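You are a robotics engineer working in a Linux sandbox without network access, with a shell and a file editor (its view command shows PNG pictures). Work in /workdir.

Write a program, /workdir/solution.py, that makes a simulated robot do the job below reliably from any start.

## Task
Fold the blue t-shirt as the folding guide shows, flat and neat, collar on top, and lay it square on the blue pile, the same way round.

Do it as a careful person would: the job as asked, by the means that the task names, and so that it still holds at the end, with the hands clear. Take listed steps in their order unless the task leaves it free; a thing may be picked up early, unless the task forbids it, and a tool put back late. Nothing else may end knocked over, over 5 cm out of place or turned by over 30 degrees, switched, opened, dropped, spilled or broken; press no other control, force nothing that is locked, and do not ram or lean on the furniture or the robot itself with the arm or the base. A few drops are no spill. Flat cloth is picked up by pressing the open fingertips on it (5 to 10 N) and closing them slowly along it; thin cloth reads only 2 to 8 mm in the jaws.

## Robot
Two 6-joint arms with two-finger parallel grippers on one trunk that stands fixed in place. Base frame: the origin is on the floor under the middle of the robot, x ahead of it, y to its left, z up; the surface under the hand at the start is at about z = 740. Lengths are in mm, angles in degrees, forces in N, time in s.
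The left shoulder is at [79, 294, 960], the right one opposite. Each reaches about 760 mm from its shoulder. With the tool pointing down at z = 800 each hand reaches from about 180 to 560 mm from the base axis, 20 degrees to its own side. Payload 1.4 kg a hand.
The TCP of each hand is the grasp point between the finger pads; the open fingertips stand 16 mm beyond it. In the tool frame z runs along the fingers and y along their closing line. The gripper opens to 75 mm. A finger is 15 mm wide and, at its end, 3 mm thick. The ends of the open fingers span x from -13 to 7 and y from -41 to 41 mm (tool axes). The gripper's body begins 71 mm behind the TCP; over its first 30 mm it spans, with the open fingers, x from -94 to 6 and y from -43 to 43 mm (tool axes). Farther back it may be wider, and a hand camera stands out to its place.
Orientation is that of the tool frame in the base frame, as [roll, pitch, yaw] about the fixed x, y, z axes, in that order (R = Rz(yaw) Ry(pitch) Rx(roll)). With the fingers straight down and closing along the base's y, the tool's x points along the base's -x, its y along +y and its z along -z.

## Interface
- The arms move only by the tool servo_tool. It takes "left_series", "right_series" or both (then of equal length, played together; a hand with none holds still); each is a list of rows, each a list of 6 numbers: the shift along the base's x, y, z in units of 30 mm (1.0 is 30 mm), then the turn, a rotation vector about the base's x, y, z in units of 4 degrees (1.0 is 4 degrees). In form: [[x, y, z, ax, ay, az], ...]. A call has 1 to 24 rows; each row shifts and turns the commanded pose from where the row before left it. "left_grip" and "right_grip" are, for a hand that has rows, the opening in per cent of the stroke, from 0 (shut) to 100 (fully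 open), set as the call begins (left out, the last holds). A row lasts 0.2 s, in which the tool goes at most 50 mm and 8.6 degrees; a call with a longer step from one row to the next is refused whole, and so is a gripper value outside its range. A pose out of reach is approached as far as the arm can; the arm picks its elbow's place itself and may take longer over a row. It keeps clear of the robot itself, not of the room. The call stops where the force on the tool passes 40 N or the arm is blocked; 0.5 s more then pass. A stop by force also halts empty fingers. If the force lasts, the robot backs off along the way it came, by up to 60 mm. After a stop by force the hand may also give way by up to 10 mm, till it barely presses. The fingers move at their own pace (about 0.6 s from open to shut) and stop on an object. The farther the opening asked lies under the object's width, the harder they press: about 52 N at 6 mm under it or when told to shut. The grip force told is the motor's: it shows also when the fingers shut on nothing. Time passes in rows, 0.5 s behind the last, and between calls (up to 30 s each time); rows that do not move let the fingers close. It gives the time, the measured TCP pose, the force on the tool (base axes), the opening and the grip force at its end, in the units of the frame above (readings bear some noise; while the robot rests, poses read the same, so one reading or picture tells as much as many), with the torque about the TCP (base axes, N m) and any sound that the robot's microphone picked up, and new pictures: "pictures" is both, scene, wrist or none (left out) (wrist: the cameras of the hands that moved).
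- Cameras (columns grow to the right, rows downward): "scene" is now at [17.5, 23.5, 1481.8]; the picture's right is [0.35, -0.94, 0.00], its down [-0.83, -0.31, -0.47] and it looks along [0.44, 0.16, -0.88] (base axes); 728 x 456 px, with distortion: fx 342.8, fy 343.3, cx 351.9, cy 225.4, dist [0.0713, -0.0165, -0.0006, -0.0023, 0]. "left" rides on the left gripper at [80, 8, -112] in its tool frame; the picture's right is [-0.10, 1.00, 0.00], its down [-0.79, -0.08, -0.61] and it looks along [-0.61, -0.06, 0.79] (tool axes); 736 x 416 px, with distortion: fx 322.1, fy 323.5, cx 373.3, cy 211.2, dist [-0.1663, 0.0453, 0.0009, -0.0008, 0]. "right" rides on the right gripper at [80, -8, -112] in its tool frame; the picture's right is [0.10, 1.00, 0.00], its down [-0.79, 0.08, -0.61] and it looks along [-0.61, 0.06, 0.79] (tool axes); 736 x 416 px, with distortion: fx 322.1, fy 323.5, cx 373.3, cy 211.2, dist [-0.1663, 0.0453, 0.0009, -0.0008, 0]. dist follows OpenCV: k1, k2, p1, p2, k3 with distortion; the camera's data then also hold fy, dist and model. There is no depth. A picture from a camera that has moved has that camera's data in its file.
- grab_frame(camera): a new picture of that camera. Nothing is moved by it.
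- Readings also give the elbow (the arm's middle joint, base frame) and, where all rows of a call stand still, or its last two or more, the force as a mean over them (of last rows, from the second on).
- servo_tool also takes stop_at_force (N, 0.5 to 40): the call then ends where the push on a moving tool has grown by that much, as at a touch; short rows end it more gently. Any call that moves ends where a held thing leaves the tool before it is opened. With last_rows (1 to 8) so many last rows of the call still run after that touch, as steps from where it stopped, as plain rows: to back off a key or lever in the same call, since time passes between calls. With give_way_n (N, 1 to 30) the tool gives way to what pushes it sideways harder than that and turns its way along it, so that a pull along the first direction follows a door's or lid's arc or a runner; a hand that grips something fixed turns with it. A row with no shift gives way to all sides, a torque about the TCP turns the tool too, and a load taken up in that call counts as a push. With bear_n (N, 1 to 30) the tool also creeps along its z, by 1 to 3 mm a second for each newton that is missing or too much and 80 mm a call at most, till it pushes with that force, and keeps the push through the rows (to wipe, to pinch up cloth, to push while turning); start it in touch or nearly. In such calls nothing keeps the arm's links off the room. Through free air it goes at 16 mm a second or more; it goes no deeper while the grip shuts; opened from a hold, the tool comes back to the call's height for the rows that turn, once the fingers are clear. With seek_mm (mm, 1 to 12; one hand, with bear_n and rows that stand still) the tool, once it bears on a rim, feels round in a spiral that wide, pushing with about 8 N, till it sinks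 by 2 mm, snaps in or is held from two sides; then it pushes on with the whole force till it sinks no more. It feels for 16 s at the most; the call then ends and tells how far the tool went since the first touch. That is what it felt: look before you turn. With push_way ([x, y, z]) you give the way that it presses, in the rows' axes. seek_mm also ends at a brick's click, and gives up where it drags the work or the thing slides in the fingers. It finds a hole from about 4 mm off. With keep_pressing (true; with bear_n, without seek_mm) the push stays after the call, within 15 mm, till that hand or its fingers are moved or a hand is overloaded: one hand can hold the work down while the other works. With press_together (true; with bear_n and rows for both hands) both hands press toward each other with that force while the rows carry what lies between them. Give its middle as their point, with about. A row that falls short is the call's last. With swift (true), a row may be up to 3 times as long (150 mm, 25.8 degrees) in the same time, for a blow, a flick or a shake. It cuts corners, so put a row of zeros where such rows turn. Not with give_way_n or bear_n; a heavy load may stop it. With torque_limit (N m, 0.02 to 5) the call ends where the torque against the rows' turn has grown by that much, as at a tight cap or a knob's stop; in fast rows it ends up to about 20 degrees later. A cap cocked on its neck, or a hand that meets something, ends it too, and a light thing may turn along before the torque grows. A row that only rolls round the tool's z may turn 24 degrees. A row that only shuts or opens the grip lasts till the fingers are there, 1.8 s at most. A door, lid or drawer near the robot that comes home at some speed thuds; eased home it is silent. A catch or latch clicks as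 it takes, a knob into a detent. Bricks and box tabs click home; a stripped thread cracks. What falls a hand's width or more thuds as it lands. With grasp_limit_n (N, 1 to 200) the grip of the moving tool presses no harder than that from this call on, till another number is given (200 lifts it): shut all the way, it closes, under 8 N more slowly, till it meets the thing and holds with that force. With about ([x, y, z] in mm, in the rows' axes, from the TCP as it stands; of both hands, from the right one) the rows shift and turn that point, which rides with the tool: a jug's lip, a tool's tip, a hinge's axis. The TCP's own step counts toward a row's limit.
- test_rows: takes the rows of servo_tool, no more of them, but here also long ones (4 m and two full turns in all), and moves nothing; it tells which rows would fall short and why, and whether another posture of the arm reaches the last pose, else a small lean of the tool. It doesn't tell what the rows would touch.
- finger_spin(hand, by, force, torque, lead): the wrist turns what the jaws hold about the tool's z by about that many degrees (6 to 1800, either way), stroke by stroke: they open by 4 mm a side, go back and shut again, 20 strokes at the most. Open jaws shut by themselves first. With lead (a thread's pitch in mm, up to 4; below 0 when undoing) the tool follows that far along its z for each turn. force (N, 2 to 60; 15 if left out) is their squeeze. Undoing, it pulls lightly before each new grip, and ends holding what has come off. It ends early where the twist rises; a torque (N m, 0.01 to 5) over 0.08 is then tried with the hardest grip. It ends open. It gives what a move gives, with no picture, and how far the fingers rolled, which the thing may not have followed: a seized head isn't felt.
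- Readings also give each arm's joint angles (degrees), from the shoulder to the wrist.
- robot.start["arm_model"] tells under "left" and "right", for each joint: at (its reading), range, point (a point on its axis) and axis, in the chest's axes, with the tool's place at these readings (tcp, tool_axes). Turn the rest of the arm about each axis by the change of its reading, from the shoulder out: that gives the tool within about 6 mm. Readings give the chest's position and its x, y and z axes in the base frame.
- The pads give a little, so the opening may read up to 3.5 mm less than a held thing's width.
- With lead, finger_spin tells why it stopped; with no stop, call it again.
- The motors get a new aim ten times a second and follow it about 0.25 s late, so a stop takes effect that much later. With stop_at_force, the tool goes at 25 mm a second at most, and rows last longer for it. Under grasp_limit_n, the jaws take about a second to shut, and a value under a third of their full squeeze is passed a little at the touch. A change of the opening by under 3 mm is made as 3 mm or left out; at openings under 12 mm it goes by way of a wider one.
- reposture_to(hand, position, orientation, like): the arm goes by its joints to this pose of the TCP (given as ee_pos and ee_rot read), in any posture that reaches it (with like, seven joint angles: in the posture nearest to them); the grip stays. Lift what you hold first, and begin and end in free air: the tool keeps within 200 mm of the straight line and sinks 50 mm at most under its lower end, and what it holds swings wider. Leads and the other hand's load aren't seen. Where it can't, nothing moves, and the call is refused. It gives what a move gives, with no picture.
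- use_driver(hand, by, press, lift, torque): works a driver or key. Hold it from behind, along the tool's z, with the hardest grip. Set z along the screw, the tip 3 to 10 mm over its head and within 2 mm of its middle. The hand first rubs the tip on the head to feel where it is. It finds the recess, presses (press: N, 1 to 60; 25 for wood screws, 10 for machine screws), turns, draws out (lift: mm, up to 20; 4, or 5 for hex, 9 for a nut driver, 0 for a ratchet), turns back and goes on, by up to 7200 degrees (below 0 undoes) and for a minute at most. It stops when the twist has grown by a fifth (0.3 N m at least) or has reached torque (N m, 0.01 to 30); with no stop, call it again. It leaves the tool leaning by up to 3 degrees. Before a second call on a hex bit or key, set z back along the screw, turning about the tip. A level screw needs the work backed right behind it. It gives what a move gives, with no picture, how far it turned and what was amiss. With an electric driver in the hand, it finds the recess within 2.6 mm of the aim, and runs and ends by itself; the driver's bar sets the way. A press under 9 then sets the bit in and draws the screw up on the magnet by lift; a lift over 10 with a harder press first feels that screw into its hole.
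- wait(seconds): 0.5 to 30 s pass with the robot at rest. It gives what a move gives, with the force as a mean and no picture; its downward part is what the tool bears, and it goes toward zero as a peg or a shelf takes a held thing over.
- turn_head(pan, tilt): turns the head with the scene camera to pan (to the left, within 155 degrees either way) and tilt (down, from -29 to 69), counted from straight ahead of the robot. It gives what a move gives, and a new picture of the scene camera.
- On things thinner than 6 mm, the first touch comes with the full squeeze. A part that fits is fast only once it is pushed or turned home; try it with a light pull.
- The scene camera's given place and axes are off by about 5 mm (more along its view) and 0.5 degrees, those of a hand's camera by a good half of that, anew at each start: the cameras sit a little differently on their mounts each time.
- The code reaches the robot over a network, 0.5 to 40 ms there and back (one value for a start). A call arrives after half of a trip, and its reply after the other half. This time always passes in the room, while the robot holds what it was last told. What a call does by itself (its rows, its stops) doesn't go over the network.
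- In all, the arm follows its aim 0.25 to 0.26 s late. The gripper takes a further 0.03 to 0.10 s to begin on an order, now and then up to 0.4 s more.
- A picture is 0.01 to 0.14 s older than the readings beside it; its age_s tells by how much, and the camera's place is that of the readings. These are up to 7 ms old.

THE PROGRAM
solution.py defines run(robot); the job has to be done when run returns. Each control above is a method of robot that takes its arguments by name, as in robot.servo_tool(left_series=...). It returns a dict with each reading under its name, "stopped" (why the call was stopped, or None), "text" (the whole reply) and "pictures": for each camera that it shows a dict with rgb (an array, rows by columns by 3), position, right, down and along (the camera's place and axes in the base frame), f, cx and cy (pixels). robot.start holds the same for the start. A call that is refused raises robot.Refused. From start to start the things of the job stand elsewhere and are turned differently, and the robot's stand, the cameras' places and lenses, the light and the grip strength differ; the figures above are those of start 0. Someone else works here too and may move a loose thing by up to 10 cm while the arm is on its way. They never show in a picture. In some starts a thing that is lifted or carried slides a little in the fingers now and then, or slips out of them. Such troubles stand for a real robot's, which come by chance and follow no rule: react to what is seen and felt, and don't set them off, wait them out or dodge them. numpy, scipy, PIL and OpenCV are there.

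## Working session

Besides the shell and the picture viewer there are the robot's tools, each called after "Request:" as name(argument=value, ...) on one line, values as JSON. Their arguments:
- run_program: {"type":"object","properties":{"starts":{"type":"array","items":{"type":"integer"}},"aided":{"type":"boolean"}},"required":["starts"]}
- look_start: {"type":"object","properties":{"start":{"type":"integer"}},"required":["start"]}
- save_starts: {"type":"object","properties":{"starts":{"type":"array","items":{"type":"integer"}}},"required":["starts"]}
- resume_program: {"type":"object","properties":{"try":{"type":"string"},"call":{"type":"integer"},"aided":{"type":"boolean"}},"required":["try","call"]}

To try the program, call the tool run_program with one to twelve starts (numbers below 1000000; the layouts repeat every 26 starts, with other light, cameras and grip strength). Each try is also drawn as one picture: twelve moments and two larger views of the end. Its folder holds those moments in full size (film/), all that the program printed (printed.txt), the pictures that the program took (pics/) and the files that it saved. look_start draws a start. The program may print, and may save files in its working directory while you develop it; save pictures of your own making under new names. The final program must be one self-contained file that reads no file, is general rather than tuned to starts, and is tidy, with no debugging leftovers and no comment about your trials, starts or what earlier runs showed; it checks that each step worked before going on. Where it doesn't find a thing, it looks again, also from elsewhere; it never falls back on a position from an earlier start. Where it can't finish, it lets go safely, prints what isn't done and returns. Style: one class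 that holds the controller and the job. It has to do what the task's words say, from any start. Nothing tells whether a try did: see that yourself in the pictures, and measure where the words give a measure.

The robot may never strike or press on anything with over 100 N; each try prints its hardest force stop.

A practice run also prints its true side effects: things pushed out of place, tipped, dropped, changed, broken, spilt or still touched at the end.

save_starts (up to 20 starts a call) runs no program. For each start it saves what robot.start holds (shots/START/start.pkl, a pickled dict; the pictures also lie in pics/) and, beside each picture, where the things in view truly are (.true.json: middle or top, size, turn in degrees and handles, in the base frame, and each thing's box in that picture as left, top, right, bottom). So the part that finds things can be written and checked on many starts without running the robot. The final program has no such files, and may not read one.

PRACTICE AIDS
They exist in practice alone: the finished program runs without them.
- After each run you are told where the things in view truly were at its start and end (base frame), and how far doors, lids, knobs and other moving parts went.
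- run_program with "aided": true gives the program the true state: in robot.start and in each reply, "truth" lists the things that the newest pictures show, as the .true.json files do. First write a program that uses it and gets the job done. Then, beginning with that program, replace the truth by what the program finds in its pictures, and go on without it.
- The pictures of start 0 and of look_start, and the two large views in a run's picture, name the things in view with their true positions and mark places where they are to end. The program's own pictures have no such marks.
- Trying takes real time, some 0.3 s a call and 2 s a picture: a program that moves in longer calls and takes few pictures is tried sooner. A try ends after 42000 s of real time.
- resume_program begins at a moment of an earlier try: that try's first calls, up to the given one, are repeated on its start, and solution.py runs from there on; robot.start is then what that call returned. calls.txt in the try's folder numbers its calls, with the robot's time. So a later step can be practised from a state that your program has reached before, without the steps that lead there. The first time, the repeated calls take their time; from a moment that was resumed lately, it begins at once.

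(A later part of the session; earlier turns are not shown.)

View /tmp/a.png

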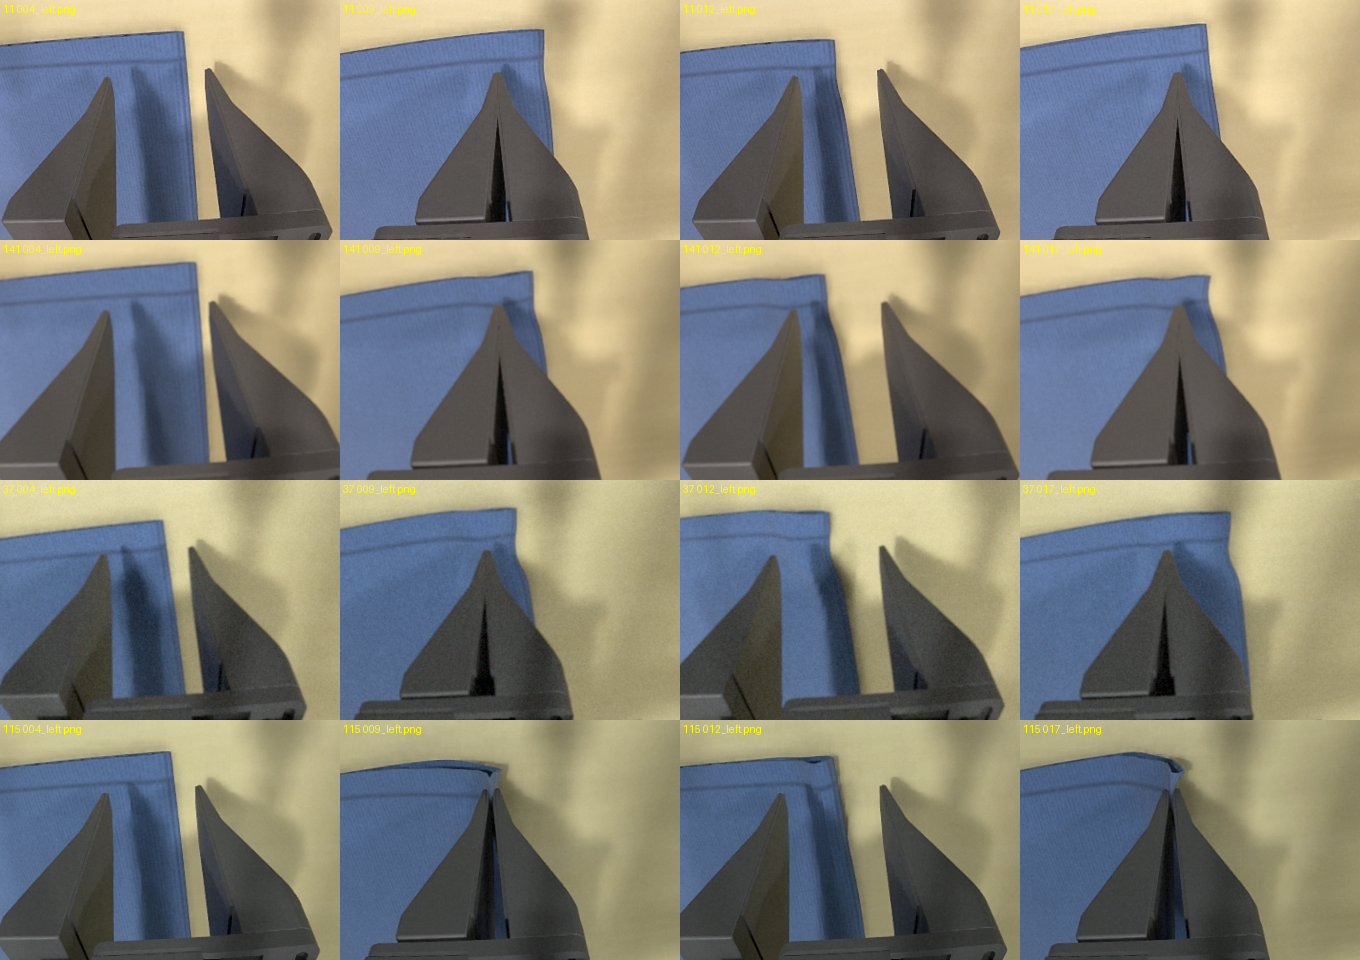

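```bash
cd /workdir; ls; ls dev runs; cat dev/core.py
```

```text
dev
pics
runs
shots
solution.py
start0
dev:
acts.py
bot2.py
core.py
crop.py
devtail.py
e1.py
e10.py
e11.py
e2.py
e3.py
e4.py
e5.py
e6.py
e7.py
e8.py
e9.py
fake.py
hem.py
kin.py
lib.py
mk.sh
mont.py
see.py
stack.py
tops.py
topv.py
vis.py

runs:
003_start7
004_start2
004_start28
004_start54
005_start102
005_start128
005_start154
005_start24
005_start50
005_start76
006_start102
006_start24
006_start50
006_start76
007_start11
007_start115
007_start141
007_start37
007_start63
007_start89
008_start11
008_start115
008_start141
008_start167
008_start193
008_start219
008_start245
008_start271
008_start297
008_start37
008_start63
008_start89
009_start11
009_start2
009_start24
009_start37
010_start11
010_start115
010_start141
010_start37
010_start63
010_start89
011_start24
012_start24
013_start24
014_start24
015_start24
016_start24
017_start24
018_start24
019_start24
020_start24
021_start24
022_start24
023_start24
024_start24
025_start24
026_start24
027_start11
027_start115
027_start141
027_start37
027_start63
027_start89
"""Folds the blue t-shirt as the guide shows and lays it on the blue pile.

Points on the table are complex numbers x + iy (mm). A frame is a pair (origin, heading): in the shirt's frame the real
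part runs from the hem to the collar and the imaginary part to the left. Heights count from the table.
"""
from types import SimpleNamespace

import cv2
import numpy as np
from scipy.optimize import least_squares
from scipy.spatial import cKDTree
from scipy.spatial.transform import Rotation

TABLE = 740.0
FINGERTIP = 16.0                                    # beyond the TCP
HANDS = ('left', 'right')
SIDE = {'left': 1, 'right': -1}
SHOULDER = {'left': 60 + 300j, 'right': 60 - 300j}
JOINTS = [0, 1, 3, 4, 5, 6]                         # the third of the seven readings is no joint

# The left half of the spread shirt, from the hem's corner round the sleeve to the middle of the collar.
BODY = [165j, 261 + 165j, 250 + 204j, 333 + 256j, 342 + 253j, 394 + 166j]
COLLAR = [429 + 78j, 444 + 54j, 433 + 28j, 430]
# The left half of a folded shirt, from its middle.
FOLDED = [-115, -113 + 80j, -100 + 89j, 84 + 89j, 104 + 51j, 93 + 26j, 90]
PILE_HEIGHT = 60.0


class Failed(Exception):
    """A step that could not be done."""


def turn(degrees):
    return np.exp(1j * np.radians(degrees))


def unit(z):
    return z / abs(z)


def out_of(frame, points):
    return frame[0] + frame[1] * points


def into(frame, points):
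    return (points - frame[0]) / frame[1]


def xy(points):
    return np.stack([np.real(points), np.imag(points)], -1)


def lifted(points, height):
    return np.stack(np.broadcast_arrays(np.real(points), np.imag(points), TABLE + height), -1)


def ring(left, right):
    return np.r_[left, np.conj(right)[::-1]]


def along(polygon, step=1.0):
    """Points all round a closed polygon."""
    return np.concatenate([np.linspace(a, b, max(1, int(abs(b - a) / step)), endpoint=False)
                           for a, b in zip(polygon, np.roll(polygon, -1))])


def disc(radius):
    return cv2.getStructuringElement(cv2.MORPH_ELLIPSE, (2 * int(round(radius)) + 1,) * 2)


def pose(tip, height, heading, lean=0j):
    """The TCP's pose with the fingertips at a place. The fingers close across the heading; lean tells where to and by
    how many degrees they point away from straight down."""
    rotation = (Rotation.from_rotvec([np.imag(lean), -np.real(lean), 0], degrees=True)
                * Rotation.from_rotvec([0, 0, np.angle(heading)])).as_matrix() @ np.diag([-1.0, 1.0, -1.0])
    return lifted(tip, height) - FINGERTIP * rotation[:, 2], rotation


class ShirtFolder:
    def __init__(self, robot):
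        self.robot = robot
        self.state = robot.start
        self.aim = {hand: self.measured(hand) for hand in HANDS}
        self.arms = {hand: {key: np.array(value) for key, value in robot.start['arm_model'][hand].items()}
                     for hand in HANDS}
        self.chest = np.array([0.0, 0.0, robot.start['chest position'][2]])
        self.offset = 0j                            # from where the head sees a thing to where a hand finds it
        self.scene = self.shirt = self.pile = None
        self.halves = {1: BODY, -1: BODY}           # each half's outline; None while it is being folded

    # ---- the arms' geometry ----

    def forward(self, hand, angles):
        """The tool's position and rotation, and a point on and the direction of each joint's axis."""
        arm = self.arms[hand]
        rotation, shift, points, axes = np.eye(3), self.chest, [], []
        turns = Rotation.from_rotvec(arm['axis'][JOINTS] * (angles - arm['at'][JOINTS])[:, None], degrees=True)
        for point, axis, step in zip(arm['point'][JOINTS], arm['axis'][JOINTS], turns.as_matrix()):
            points.append(rotation @ point + shift)
            axes.append(rotation @ axis)
            shift = shift + rotation @ (point - step @ point)
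            rotation = rotation @ step
        return rotation @ arm['tcp'] + shift, rotation @ arm['tool_axes'].T, np.array(points), np.array(axes)

    def solve(self, hand, poses):
        """The joint angles at the last of these poses, or None if one of them is out of easy reach."""
        low, high = self.arms[hand]['range'][JOINTS].T + np.array([[3], [-3]])
        low[2] = 20
        bearing = np.angle(complex(*poses[0][0][:2]) - SHOULDER[hand], deg=True)
        angles = np.array([-SIDE[hand] * bearing, 40, 100, 40, 90, 0])
        for position, rotation in poses:
            for _ in range(25):
                p, r, points, axes = self.forward(hand, angles)
                error = np.r_[position - p, 200 * Rotation.from_matrix(rotation @ r.T).as_rotvec()]
                if np.linalg.norm(error) < 0.5:
                    break
                jacobian = np.vstack([np.cross(axes, p - points).T, 200 * axes.T])
                step = np.degrees(np.linalg.solve(jacobian.T @ jacobian + 100 * np.eye(6), jacobian.T @ error))
                angles = np.clip(angles + step * min(1, 25 / np.abs(step).max()), low, high)
            else:
                return None
        return angles

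    def swing(self, hand, start, goal, steps=4):
        """Poses that lead evenly, by the joints, from one pose to another."""
        a, b = self.solve(hand, [start]), self.solve(hand, [goal])
        if a is None or b is None:
            return [goal] * steps
        return [self.forward(hand, a + (b - a) * i / steps)[:2] for i in range(1, steps)] + [goal]

    def easy(self, hand, tip, height, heading, lean=0j):
        """That pose, leaning away from the shoulder as much more as its reach asks for."""
        for extra in range(0, 61, 5):
            goal = pose(tip, height, heading, lean + extra * unit(tip - SHOULDER[hand]))
            if self.solve(hand, [goal]) is not None:
                return goal
        raise Failed('a place is out of the %s hand\'s reach' % hand)

    # ---- motion ----

    def measured(self, hand):
        return (np.array(self.state[hand + '_ee_pos'], float),
                Rotation.from_euler('xyz', self.state[hand + '_ee_rot'], degrees=True).as_matrix())

    def holds(self, hand):
        return 0.9 < self.state[hand + '_gripper_width'] < 25

    def move(self, paths, speed=245, rest=0, opening=None, pictures='none', **options):
        """Leads the hands through their poses together. Tells whether they got to the end."""
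        rows, aim = {hand: [] for hand in paths}, dict(self.aim)
        for goals in zip(*paths.values()):
            steps = [np.r_[p - aim[hand][0], Rotation.from_matrix(r @ aim[hand][1].T).as_rotvec(degrees=True)]
                     for hand, (p, r) in zip(paths, goals)]
            seconds = max(max(np.linalg.norm(s[:3]) / speed, np.linalg.norm(s[3:]) / 42) for s in steps)
            count = max(1, int(np.ceil(seconds / 0.2)))
            for hand, step, goal in zip(paths, steps, goals):
                rows[hand] += [list(step / count / [30, 30, 30, 4, 4, 4])] * count
                aim[hand] = goal
        if opening is not None:
            options.update({hand + '_grip': opening / 0.75 for hand in paths})
        rows = {hand + '_series': series + [[0] * 6] * rest for hand, series in rows.items()}
        total = len(next(iter(rows.values())))
        for first in range(0, total, 24):
            self.servo(pictures=pictures if first + 24 >= total else 'none', **options,
                       **{name: series[first:first + 24] for name, series in rows.items()})
            if self.state['stopped'] or 'out of reach' in self.state['text']:
                self.aim.update({hand: self.measured(hand) for hand in paths})
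                return False
        self.aim = aim
        return True

    def servo(self, **arguments):
        self.state = self.robot.servo_tool(**arguments)

    def stay(self, hands, rows, **options):
        return self.move({hand: [self.aim[hand]] for hand in hands}, rest=rows - 1, **options)

    def park(self, hands=HANDS):
        """Takes the hands up and to the sides, out of the head's view of the work."""
        places = {'left': pose(260 + 470j, 194, turn(20)), 'right': pose(200 - 600j, 194, turn(-30))}
        for _ in range(3):
            paths = {}
            for hand in hands:
                position, rotation = self.aim[hand]
                tip = position + FINGERTIP * rotation[:, 2]
                heading = unit(complex(rotation[1, 1], -rotation[0, 1]))
                lean = 57 * complex(*rotation[:2, 2])
                up = self.easy(hand, complex(*tip[:2]), max(tip[2] - TABLE, 130), heading, lean)
                paths[hand] = [up] + self.swing(hand, up, places[hand])
            if self.move(paths):
                return
        raise Failed('an arm cannot be taken aside')

    # ---- seeing ----

    @staticmethod
    def project(picture, points):
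        rays = points - picture['position']
        depth = np.maximum(rays @ picture['along'], 1e-3)
        x, y = rays @ picture['right'] / depth, rays @ picture['down'] / depth
        k1, k2, p1, p2, k3 = picture['dist']
        r2 = x * x + y * y
        gain = 1 + r2 * (k1 + r2 * (k2 + r2 * k3))
        column = picture['f'] * (x * gain + 2 * p1 * x * y + p2 * (r2 + 2 * x * x)) + picture['cx']
        row = picture['fy'] * (y * gain + p1 * (r2 + 2 * y * y) + 2 * p2 * x * y) + picture['cy']
        return [np.where(r2 < 3, value, -1e4).astype(np.float32) for value in (column, row)]

    def view(self, picture, height, corner=120 - 760j, size=760 + 1320j, grain=1.5):
        """A picture laid onto a level plane, with masks of blue cloth and bare table and the edge between them."""
        def blueness(image):
            return (image[..., 2] - image[..., 0]) / (image.sum(-1) + 15)

        grid = corner + np.arange(0, size.real, grain)[:, None] + 1j * np.arange(0, size.imag, grain)
        column, row = self.project(picture, lifted(grid, height))
        image = cv2.GaussianBlur(picture['rgb'].astype(np.float32), (0, 0), 0.7)
        counts, levels = np.histogram(blueness(image), np.arange(0.11, 0.4, 0.01))
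        cloth_level = levels[counts.argmax()] + 0.005 if counts.max() > 300 else 0.2
        inside = (column > 1) & (row > 1) & (column < image.shape[1] - 2) & (row < image.shape[0] - 2)
        image = cv2.remap(image, column, row, cv2.INTER_LINEAR)
        blue, light = blueness(image) - cloth_level, image.mean(-1)
        core = cv2.morphologyEx(np.uint8((blue > -0.11) & inside), cv2.MORPH_OPEN, disc(3 / grain))
        table = cv2.morphologyEx(np.uint8((blue < -0.285) & inside & (light > 35)), cv2.MORPH_OPEN, disc(2 / grain))
        cloth = np.uint8(blue > -0.21) & cv2.dilate(core, disc(4 / grain))
        rim = (cloth > cv2.erode(cloth, disc(1))) & (cv2.dilate(table, disc(6 / grain)) > 0)
        return SimpleNamespace(picture=picture, height=height, corner=corner, grain=grain, grid=grid, blue=blue,
                               light=light, cloth=cloth, table=table, edge=grid[rim])

    @staticmethod
    def fill(view, polygon):
        mask = np.zeros(view.cloth.shape, np.uint8)
        return cv2.fillPoly(mask, [np.int32(np.round(xy((polygon - view.corner) / view.grain)[:, ::-1]))], 1)

    @staticmethod
    def sample(view, image, points):
        index = np.float32(xy(np.atleast_2d(points - view.corner) / view.grain))
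        return cv2.remap(np.float32(image), index[..., 1], index[..., 0], cv2.INTER_LINEAR)

    @staticmethod
    def fit(edge, model, frame, reaches=(20, 12, 8, 5)):
        """Moves a frame till its model lies on the edge. Also gives the share of the model that has edge on it."""
        def moved(x):
            return frame[0] + complex(x[0], x[1]), frame[1] * turn(x[2] / 4)

        tree, x = cKDTree(xy(model)), np.zeros(3)
        for reach in reaches:
            near = edge[tree.query(xy(into(moved(x), edge)))[0] < reach]
            if len(near) < 20:
                return frame, 0.0
            x = least_squares(lambda x: np.r_[tree.query(xy(into(moved(x), near)))[0], 0.03 * x], x,
                              loss='soft_l1', f_scale=2, max_nfev=20).x
        return moved(x), np.mean(cKDTree(xy(into(moved(x), edge))).query(xy(model))[0] < 4)

    def search(self, view, outline, known, angles):
        """The frame in which an outline covers cloth best. known tells which places round the outline count."""
        grain, reach = 4 * view.grain, 340
        size, middle = int(reach / grain), complex(outline.real.max() + outline.real.min()) / 2
        image = cv2.copyMakeBorder((np.float32(view.cloth) - view.table)[::4, ::4], *[size] * 4, cv2.BORDER_CONSTANT)
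        steps = np.arange(-size, size + 1) * grain
        best = (-np.inf, None)
        for heading in turn(angles):
            shape = np.zeros((2 * size + 1,) * 2, np.uint8)
            cv2.fillPoly(shape, [np.int32(np.round(xy((outline - middle) * heading / grain)[:, ::-1])) + size], 1)
            weight = (2.0 * shape - cv2.dilate(shape, disc(4))) * known((steps[:, None] + 1j * steps) / heading + middle)
            _, score, _, (j, i) = cv2.minMaxLoc(cv2.matchTemplate(image, np.float32(weight), cv2.TM_CCORR))
            if score > best[0]:
                best = score, (view.corner + grain * complex(i, j) - middle * heading, heading)
        return best[1]

    def find_print(self, view):
        """The frame of a folded shirt that lies face up, from the white words and the yellow bar under them."""
        solid = cv2.morphologyEx(view.cloth, cv2.MORPH_CLOSE, disc(20 / view.grain))
        marks = np.uint8(view.blue < -0.12) & cv2.erode(solid, disc(12 / view.grain))
        count, labels = cv2.connectedComponents(cv2.dilate(marks, disc(10 / view.grain)))
        best = (0, None)
        for label in range(1, count):
            mark = (labels == label) & (marks > 0)
            points = view.grid[mark]
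            if not 900 < len(points) * view.grain ** 2 < 6000:
                continue
            for heading in turn(np.arange(-180, 180, 3)):
                local = into((points.mean(), heading), points)
                bar = local.real < np.percentile(local.real, 1) + 10
                span = np.ptp(local.imag[bar])
                score = bar.sum() * view.grain ** 2 * (view.blue[mark][bar].mean() < view.blue[mark][~bar].mean() + 0.03)
                if 65 < span < 105 and 50 < np.ptp(local.real) < 90 and score > best[0]:
                    best = score, (points[bar], heading)
        if best[1] is None:
            return None
        bar, heading = best[1]
        heading = heading * np.sqrt(unit(-np.sum(((bar - bar.mean()) / heading) ** 2)))
        return bar.mean() + 65 * heading, heading

    def shadow(self, view, frame, low, high):
        """The outline that a stack of folded shirts between two heights has in a view."""
        eye = view.picture['position']
        foot, outline = complex(*eye[:2]), out_of(frame, ring(FOLDED, FOLDED))
        return [foot + (outline - foot) * (eye[2] - TABLE - view.height) / (eye[2] - TABLE - h) for h in (low, high)]

    def look(self):
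        """A new view of the table from the head, with the pile found and blanked out."""
        picture = self.robot.grab_frame(camera='scene')['pictures']['scene']
        self.pile = self.find_print(self.view(picture, PILE_HEIGHT, grain=2)) or self.pile
        view = self.scene = self.view(picture, 3)
        if self.pile:
            hull = cv2.convexHull(np.float32(xy(np.concatenate(self.shadow(view, self.pile, 0, PILE_HEIGHT)))))[:, 0]
            pile = cv2.dilate(self.fill(view, hull[:, 0] + 1j * hull[:, 1]), disc(14 / view.grain))
            view.bare = view.cloth & (1 - pile)
            view.edge = view.edge[self.sample(view, pile, view.edge)[0] == 0]

    def find_shirt(self):
        """Finds the shirt's frame in the newest view, by those parts of its outline that are known."""
        def known(points):
            return np.all([(side * points.imag < 60) | (half is not None) for side, half in self.halves.items()], 0)

        outline = ring(*[list(self.halves[side] or [90j]) + COLLAR for side in (1, -1)])
        model = along(outline)
        model, share = model[known(model)], 0
        if self.shirt:
            frame, share = self.fit(self.scene.edge, model, self.shirt)
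        if share < 0.7:
            angles = np.angle(self.shirt[1], deg=True) + np.arange(-36, 37, 6) if self.shirt else np.arange(-180, 180, 6)
            other, better = self.fit(self.scene.edge, model, self.search(self.scene, outline, known, angles))
            if better > share:
                frame, share = other, better
        if share > 0.4:
            self.shirt = frame
        return share

    def locate(self, hand, point, height=3):
        """Matches the hand's picture with the head's round a point: the offset between them, and how well they agree."""
        def signed(view):
            return np.where(view.cloth, 1.0, -1.0 * cv2.dilate(view.table, disc(3)))

        size, slack = 60, 24
        near = self.view(self.state['pictures'][hand], height, point + self.offset - size * (1 + 1j),
                         (2 * size + 0.5) * (1 + 1j), 1)
        bell = np.exp(-0.5 * (np.arange(-size, size + 1) / 30) ** 2)
        patch = np.float32(signed(near) * np.outer(bell, bell))
        steps = np.arange(-size - slack, size + slack + 1)
        far = self.sample(self.scene, signed(self.scene), point + steps[:, None] + 1j * steps)
        shifts = np.arange(-slack, slack + 1)[:, None] + 1j * np.arange(-slack, slack + 1)
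        scores = cv2.matchTemplate(cv2.GaussianBlur(far, (0, 0), 1.5), patch, cv2.TM_CCORR) - 0.5 * abs(shifts) ** 2
        return self.offset - shifts.flat[scores.argmax()], scores.max() / max(np.abs(patch).sum(), 500)
```

```bash
cd /workdir; cat dev/acts.py; cat dev/devtail.py | cut -c1-220; cat dev/mk.sh; cat dev/e5.py dev/e9.py dev/e11.py
```

```text
    # ---- handling cloth ----

    def pinch(self, grips, bite, opening, tilt=0, thickness=4, **more):
        """Pinches an edge of cloth: one finger pins it, bite away from the edge, and the other one comes in to it,
        kept low by the tilt. grips gives each hand's (edge as the head sees it, outward normal, heading, pitch).
        Gives where the hands hold the cloth, or None if it is not there as seen."""
        def over(hand, offset, height):
            edge, normal, heading, pitch = grips[hand]
            return pose(edge + offset - normal * (bite - half.real), touch + height, heading, pitch * heading - tilt * normal)

        half = opening / 2 * turn(tilt)
        touch, paths = max(half.imag, thickness - half.imag), {}
        for hand, (edge, normal, heading, pitch) in grips.items():
            above = self.easy(hand, edge + self.offset, 120, heading, pitch * heading - tilt * normal)
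            paths[hand] = self.swing(hand, self.aim[hand], above) + [over(hand, self.offset, 24)]
        if not self.move(paths, opening=opening, pictures='wrist'):
            return None
        found = {hand: self.locate(hand, grip[0], min(thickness, 8)) for hand, grip in grips.items()}
        self.note('locate', found)
        if min(match for _, match in found.values()) < 0.75:
            return None
        self.offset = np.mean([offset for offset, _ in found.values()])
        for hand in grips:
            position, rotation = over(hand, found[hand][0], 7)
            paths[hand] = [(position - (self.measured(hand)[0] - self.aim[hand][0]) * [0.5, 0.5, 1], rotation)]
        press = dict(bear_n=self.force, push_way=[0, 0, -1], pictures=self.pics)
        if not (self.move(paths, speed=100) and self.stay(grips, 6, **press)):
            return None
        for hand, (_, normal, heading, pitch) in grips.items():
            shift = heading * (3 if pitch < 0 else 0) - normal * half.real
            paths[hand] = [(self.aim[hand][0] + np.r_[xy(shift), -0.6 * half.imag], self.aim[hand][1])]
        if not self.move(paths, opening=0, **{'rest': 1, **press, **more}):
            return None
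        for hand in grips:
            position, rotation = self.aim[hand]
            self.aim[hand] = np.r_[position[:2], self.measured(hand)[0][2] - 5], rotation
        return {hand: edge + found[hand][0] - normal * bite for hand, (edge, normal, _, _) in grips.items()}

    def let_go(self, hands):
        self.stay(hands, 1, opening=30)
        self.park(hands)

    def turn_in(self, hand, edge, normal, goal, goal_normal, bite, opening, arch, back=0):
        """Takes the cloth at an edge and lays that edge over to a goal, like a page. Tells whether it got there."""
        place = edge - normal * (bite - opening / 2)
        heading, last = [1j * n * np.sign((1j * n).real) for n in (normal, goal_normal)]
        for pitch in (-float(np.interp(place.real, [190, 290], [32, 0])), 0) if place.real < 290 else (0, 10, 20, 30, 38):
            if self.solve(hand, [pose(place + self.offset, h, heading, pitch * heading) for h in (30, 0)]) is not None:
                break
        else:
            raise Failed('the shirt lies out of the %s hand\'s reach' % hand)
        places = self.pinch({hand: (edge, normal, heading, pitch)}, bite, opening)
        if places is None or not self.holds(hand):
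            self.let_go([hand])
            return False
        start, end = places[hand], goal - goal_normal * bite + self.offset
        for extra in range(0, 66, 5):
            lean = min(pitch, 0) * last - back * goal_normal + extra * unit(end - SHOULDER[hand])
            path = []
            for share in np.arange(1, 11) / 10:
                way = 0.35 * (1 - np.cos(np.pi * share)) + 0.3 * share
                height = arch * abs(end - start) / 2 * np.sin(np.pi * share) + 24 * share
                path.append(pose(start + (end - start) * way, height, heading * (last / heading) ** share,
                                 pitch * heading * (1 - share) + lean * share))
            away = pose(end + 15 * goal_normal, 24, last, lean)
            if self.solve(hand, path + [away]) is not None:
                break
        self.note('turn_in', np.round([start, end]), pitch, np.round(lean))
        done = self.move({hand: path}, speed=200, pictures=self.pics)
        self.stay([hand], 1, opening=22)
        if done:
            self.move({hand: [away, self.easy(hand, end + 5 * goal_normal, 80, last, lean)]}, speed=150, pictures=self.pics)
        self.park([hand])
        return done

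    def see_shirt(self):
        self.look()
        share = self.find_shirt()
        self.note('shirt', np.round(self.shirt[0]), round(np.angle(self.shirt[1], deg=True), 1), round(share, 2),
                  self.profile(1), self.profile(-1))

    def rim(self, side):
        """The edge of one half of the shirt, in the shirt's frame and mirrored to the left."""
        points = into(self.shirt, self.scene.edge)
        points = points.real + 1j * side * points.imag
        return points[(points.real > -30) & (points.real < 440) & (points.imag > 40) & (points.imag < 290)]

    def on_shirt(self, side, point):
        return out_of(self.shirt, complex(point.real, side * point.imag))

    def fold_corner(self, side, crease=99):
        hand, outward = HANDS[side < 0], 1j * side
        for bite, opening in ((22, 36), (24, 38), (28, 42), (35, 30), (40, 34)):
            self.turn_in(hand, self.on_shirt(side, 16 + 165j), outward * self.shirt[1],
                         self.on_shirt(side, 16 + 1j * (2 * crease - 165)), -outward * self.shirt[1], bite, opening, 0.8, 10)
            self.halves[side] = None
            self.see_shirt()
            rim = self.rim(side)
            if rim.imag[rim.real < 40].max(initial=0) < 145:
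                return
        raise Failed('the hem\'s corner cannot be folded in')

    def fold_sleeve(self, side, crease=104):
        hand, cuff = HANDS[side < 0], unit(BODY[2] - BODY[3])
        for bite, opening in ((16, 28), (18, 30), (24, 38), (35, 30)):
            rim = self.rim(side)
            rim = rim[(rim.real > 170) & (rim.real < 400)]
            tip = rim[np.argmax(rim.imag + 0.15 * rim.real)]
            gap = abs(rim - tip)
            hem = rim[(gap > 18) & (gap < 80) & (rim.real < tip.real - 0.5 * gap)]
            run = cuff * np.sqrt(unit(np.sum(((hem - hem.mean()) / cuff) ** 2)))
            edge = hem.mean() + run * (((tip - hem.mean()) / run).real + 35)
            goal = np.conj(338 + 256j + 35 * cuff) + 2j * crease
            origin = self.on_shirt(side, 0j)
            self.turn_in(hand, self.on_shirt(side, edge), self.on_shirt(side, -1j * run) - origin,
                         self.on_shirt(side, goal), self.on_shirt(side, np.conj(-1j * cuff)) - origin, bite, opening, 0.9)
            self.see_shirt()
            rim = self.rim(side)
            if np.sum((rim.real > 170) & (rim.imag > 170)) < 15:
                rim = rim[(rim.real > 20) & (rim.real < 400)]
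                slope, width = np.polyfit(rim.real, rim.imag, 1)
                self.halves[side] = [1j * width, 420 + 1j * (width + 420 * slope)]
                return
        raise Failed('a sleeve cannot be folded in')

    def begin(self):
        self.park()
        self.robot.turn_head(pan=-8, tilt=62)
        self.see_shirt()

    def fold_hem(self, tab=8, bite=20, lift=215, reach=372, drop=50):
        heading, grips = self.shirt[1], {}
        for hand in HANDS:
            side = SIDE[hand]
            rim = self.rim(side)
            width = np.median(rim.imag[(rim.real > 12) & (rim.real < 45)])
            grips[hand] = self.on_shirt(side, tab + 1j * width), 1j * side * heading, heading, -10
        places = self.pinch(grips, bite, 34, thickness=8, tilt=3)
        leans = {hand: (-10 - 8j * SIDE[hand]) * heading for hand in HANDS}
        tops = {hand: places[hand] + (8 + 4j * SIDE[hand]) * heading for hand in HANDS}
        self.move({hand: [pose(tops[hand], 60, heading, leans[hand]), self.easy(hand, tops[hand], lift, heading, leans[hand])]
                   for hand in HANDS}, speed=150)
        self.look()
        self.shirt = complex(*self.t['neck'][:2]) - 434 * heading, heading
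        across = (tops['left'] - tops['right']) / 2
        fold, end = [out_of(self.shirt, u) + self.offset for u in (210, reach)]
        start = into((fold, heading), np.mean(list(tops.values())))
        first, last = complex(start.real, lift), complex(abs(end - fold), drop)
        paths = {hand: [] for hand in HANDS}
        for share in np.arange(1, 9) / 8:
            spoke = first * (last / first) ** share
            for hand in HANDS:
                tip = fold + heading * complex(spoke.real, start.imag * (1 - share)) + SIDE[hand] * across
                paths[hand].append(self.easy(hand, tip, spoke.imag, heading, leans[hand] - 10 * share * heading))
        self.move(paths, speed=150)
        self.stay(HANDS, 1, opening=24)
        self.park()

    def find_packet(self):
        view = self.scene
        count, labels, stats, _ = cv2.connectedComponentsWithStats(cv2.morphologyEx(view.bare, cv2.MORPH_OPEN, disc(8)))
        mask = np.uint8(labels == 1 + stats[1:, cv2.CC_STAT_AREA].argmax())
        edge = view.grid[mask > cv2.erode(mask, disc(1))]
        (x, y), _, angle = cv2.minAreaRect(np.float32(xy(edge)))
        heading = max(turn(angle + np.arange(4) * 90), key=lambda h: (h / self.shirt[1]).real)
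        local = into((complex(x, y), heading), view.grid[mask > 0])
        low, high = [complex(np.percentile(local.real, p), np.percentile(local.imag, p)) for p in (3, 97)]
        self.packet, self.size = (out_of((complex(x, y), heading), (low + high) / 2), heading), (high - low) / 0.94
        self.note('packet', np.round(self.packet[0]), round(np.angle(heading, deg=True), 1), np.round(self.size))

import os, time
ARM={'left': {'at': [30.26, 14.54, 0.0, 94.37, 71.42, 90.22, 29.86], 'range': [[-148.0, 173.0], [-88.0, 118.0], [0.0, 0.0], [2.0, 175.0], [-88.0, 88.0], [2.0, 178.0], [-118.0, 118.0]], 'point': [[60.0, 300.0, -40.9], [77
class Dev(ShirtFolder):
    pics='wrist'; force=8
    def __init__(s,robot):
        robot.start.setdefault('arm_model',ARM); robot.start.setdefault('chest position',[0,0,960])
        super().__init__(robot); s.T0=time.time(); s.f=open('log.txt','w'); s.n=0
        s.start=int(os.getcwd().split('start')[-1].split('_')[0]) if 'start' in os.getcwd() else -1; s.v=s.start//26; s.k=int(os.path.basename(os.getcwd())[:3]) if os.path.basename(os.getcwd())[:3].isdigit() else 0
        class P:
            def __getattr__(_,name):
                def call(**a):
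                    r=getattr(robot,name)(**a); s.n+=1
                    if name=='test_rows': s.note('test',r['text'][:600])
                    if name=='grab_frame':
                        s.truth=r.get('truth',[]); t=[x for x in s.truth if x['name']=='blue t-shirt']; s.t=t[0] if t else None
                        s.note(s.n,'look',{k:v for k,v in (s.t or {}).items() if k in('centre','top_z','own_corners','neck','lies_open')},'PILE',[(x['centre'][:2],x['yaw']) for x in s.truth if x['name'].startswith('folde
                    return r
                return call
        s.robot=P()
    def note(s,*a): print(*a,file=s.f,flush=True)
    def profile(s,side):
        r=s.rim(side); return [int(r.imag[abs(r.real-u)<3].max(initial=0)) for u in (10,50,100,150,200,250,300,350,400)]
    def move(s,paths,**k):
        import sys; tag=sys._getframe(1).f_code.co_name
        if tag=='stay': tag=sys._getframe(2).f_code.co_name+'.stay'
        ok=super().move(paths,**k); r=s.state
        for h in paths:
            p,R=s.measured(h)
            s.note(s.n,tag,h[0],'t',r['time_s'],p,'off',(p-paths[h][-1][0]).round(1),'F',r[h+'_ft_force'],'w',r[h+'_gripper_width'],(r['stopped'] or '')[:90],'real %.0f'%(time.time()-s.T0),r.get('sound') or '')
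        for l in r['text'].split('\n'):
            if 'short' in l: s.note('   !',l)
        return ok
    def test(s,paths):
        rows={}
        for h,path in paths.items():
            p0,r0=s.aim[h]; rows[h+'_series']=[]
            for p,r in path:
                rows[h+'_series'].append(list(np.r_[(p-p0)/30,Rotation.from_matrix(r@r0.T).as_rotvec(degrees=True)/4])); p0,r0=p,r
        return s.robot.test_rows(**rows)['text']
cd /workdir/dev; cat core.py acts.py devtail.py "$@" > ../solution.py
def run(robot):
    b=Dev(robot); b.begin()
    b.robot.test_rows(left_series=[[0,-5,0,0,0,0],[-3,-5,-6,0,0,0],[20,0,0,0,0,0]])
    for side in (1,-1): b.fold_corner(side); b.fold_sleeve(side)
    b.note(b.halves)
def run(robot):
    b=Dev(robot); b.shirt=(223-15j,turn(-1.7)); b.halves={1:[94j,420+86j],-1:[100j,420+95j]}; b.see_shirt()
    b.offset=-5+6j; b.pics='none'
    b.fold_hem(); b.look(); b.find_packet()
def carry(b,edge,normal,heading,path,bite=32,opening=46,tilt=18,pitch=0,h='right'):
    P=b.pinch({h:(edge,normal,heading,pitch)},bite,opening,thickness=18,tilt=tilt)[h]; b.note('width',b.state[h+'_gripper_width'])
    for leg in path:
        b.move({h:[b.easy(h,p+b.offset,z,hd,(pitch+1j*t)*hd) for p,z,hd,t in leg]},speed=150,pictures='wrist'); b.look()
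    b.stay([h],1,opening=30); b.park([h]); b.look()
def run(robot):
    b=Dev(robot); b.shirt=(223-15j,turn(-4)); b.offset=-5+6j; b.look(); b.find_packet(); b.pics='none'
    F=b.packet; U=F[1]; L,W=b.size.real,b.size.imag; k=(b.k-25)%2
    Q=b.pile; e=out_of(F,-.5j*W)
    q=lambda v,z,t:(out_of(Q,0+1j*v),z,Q[1],t); f=lambda v,z,t:(out_of(F,1j*v),z,U,t)
    if k==0: path=[[f(-60,30,18),f(-50,110,15),f(-20,165,8)],[f(10,180,0)],[f(70,160,-5),f(130,105,-10)],[f(175,45,-12),f(185,28,-12)]]
    if k==1: path=[[f(-60,30,18),f(-50,110,15),f(-20,180,8),f(-20,255,5)],[q(-92,255,0)],[q(-85,235,0),q(-20,210,-5),q(40,160,-12)],[q(78,100,-18),q(86,82,-18)]]
    carry(b,e,-1j*U,U,path,pitch=(0,15)[k])
```

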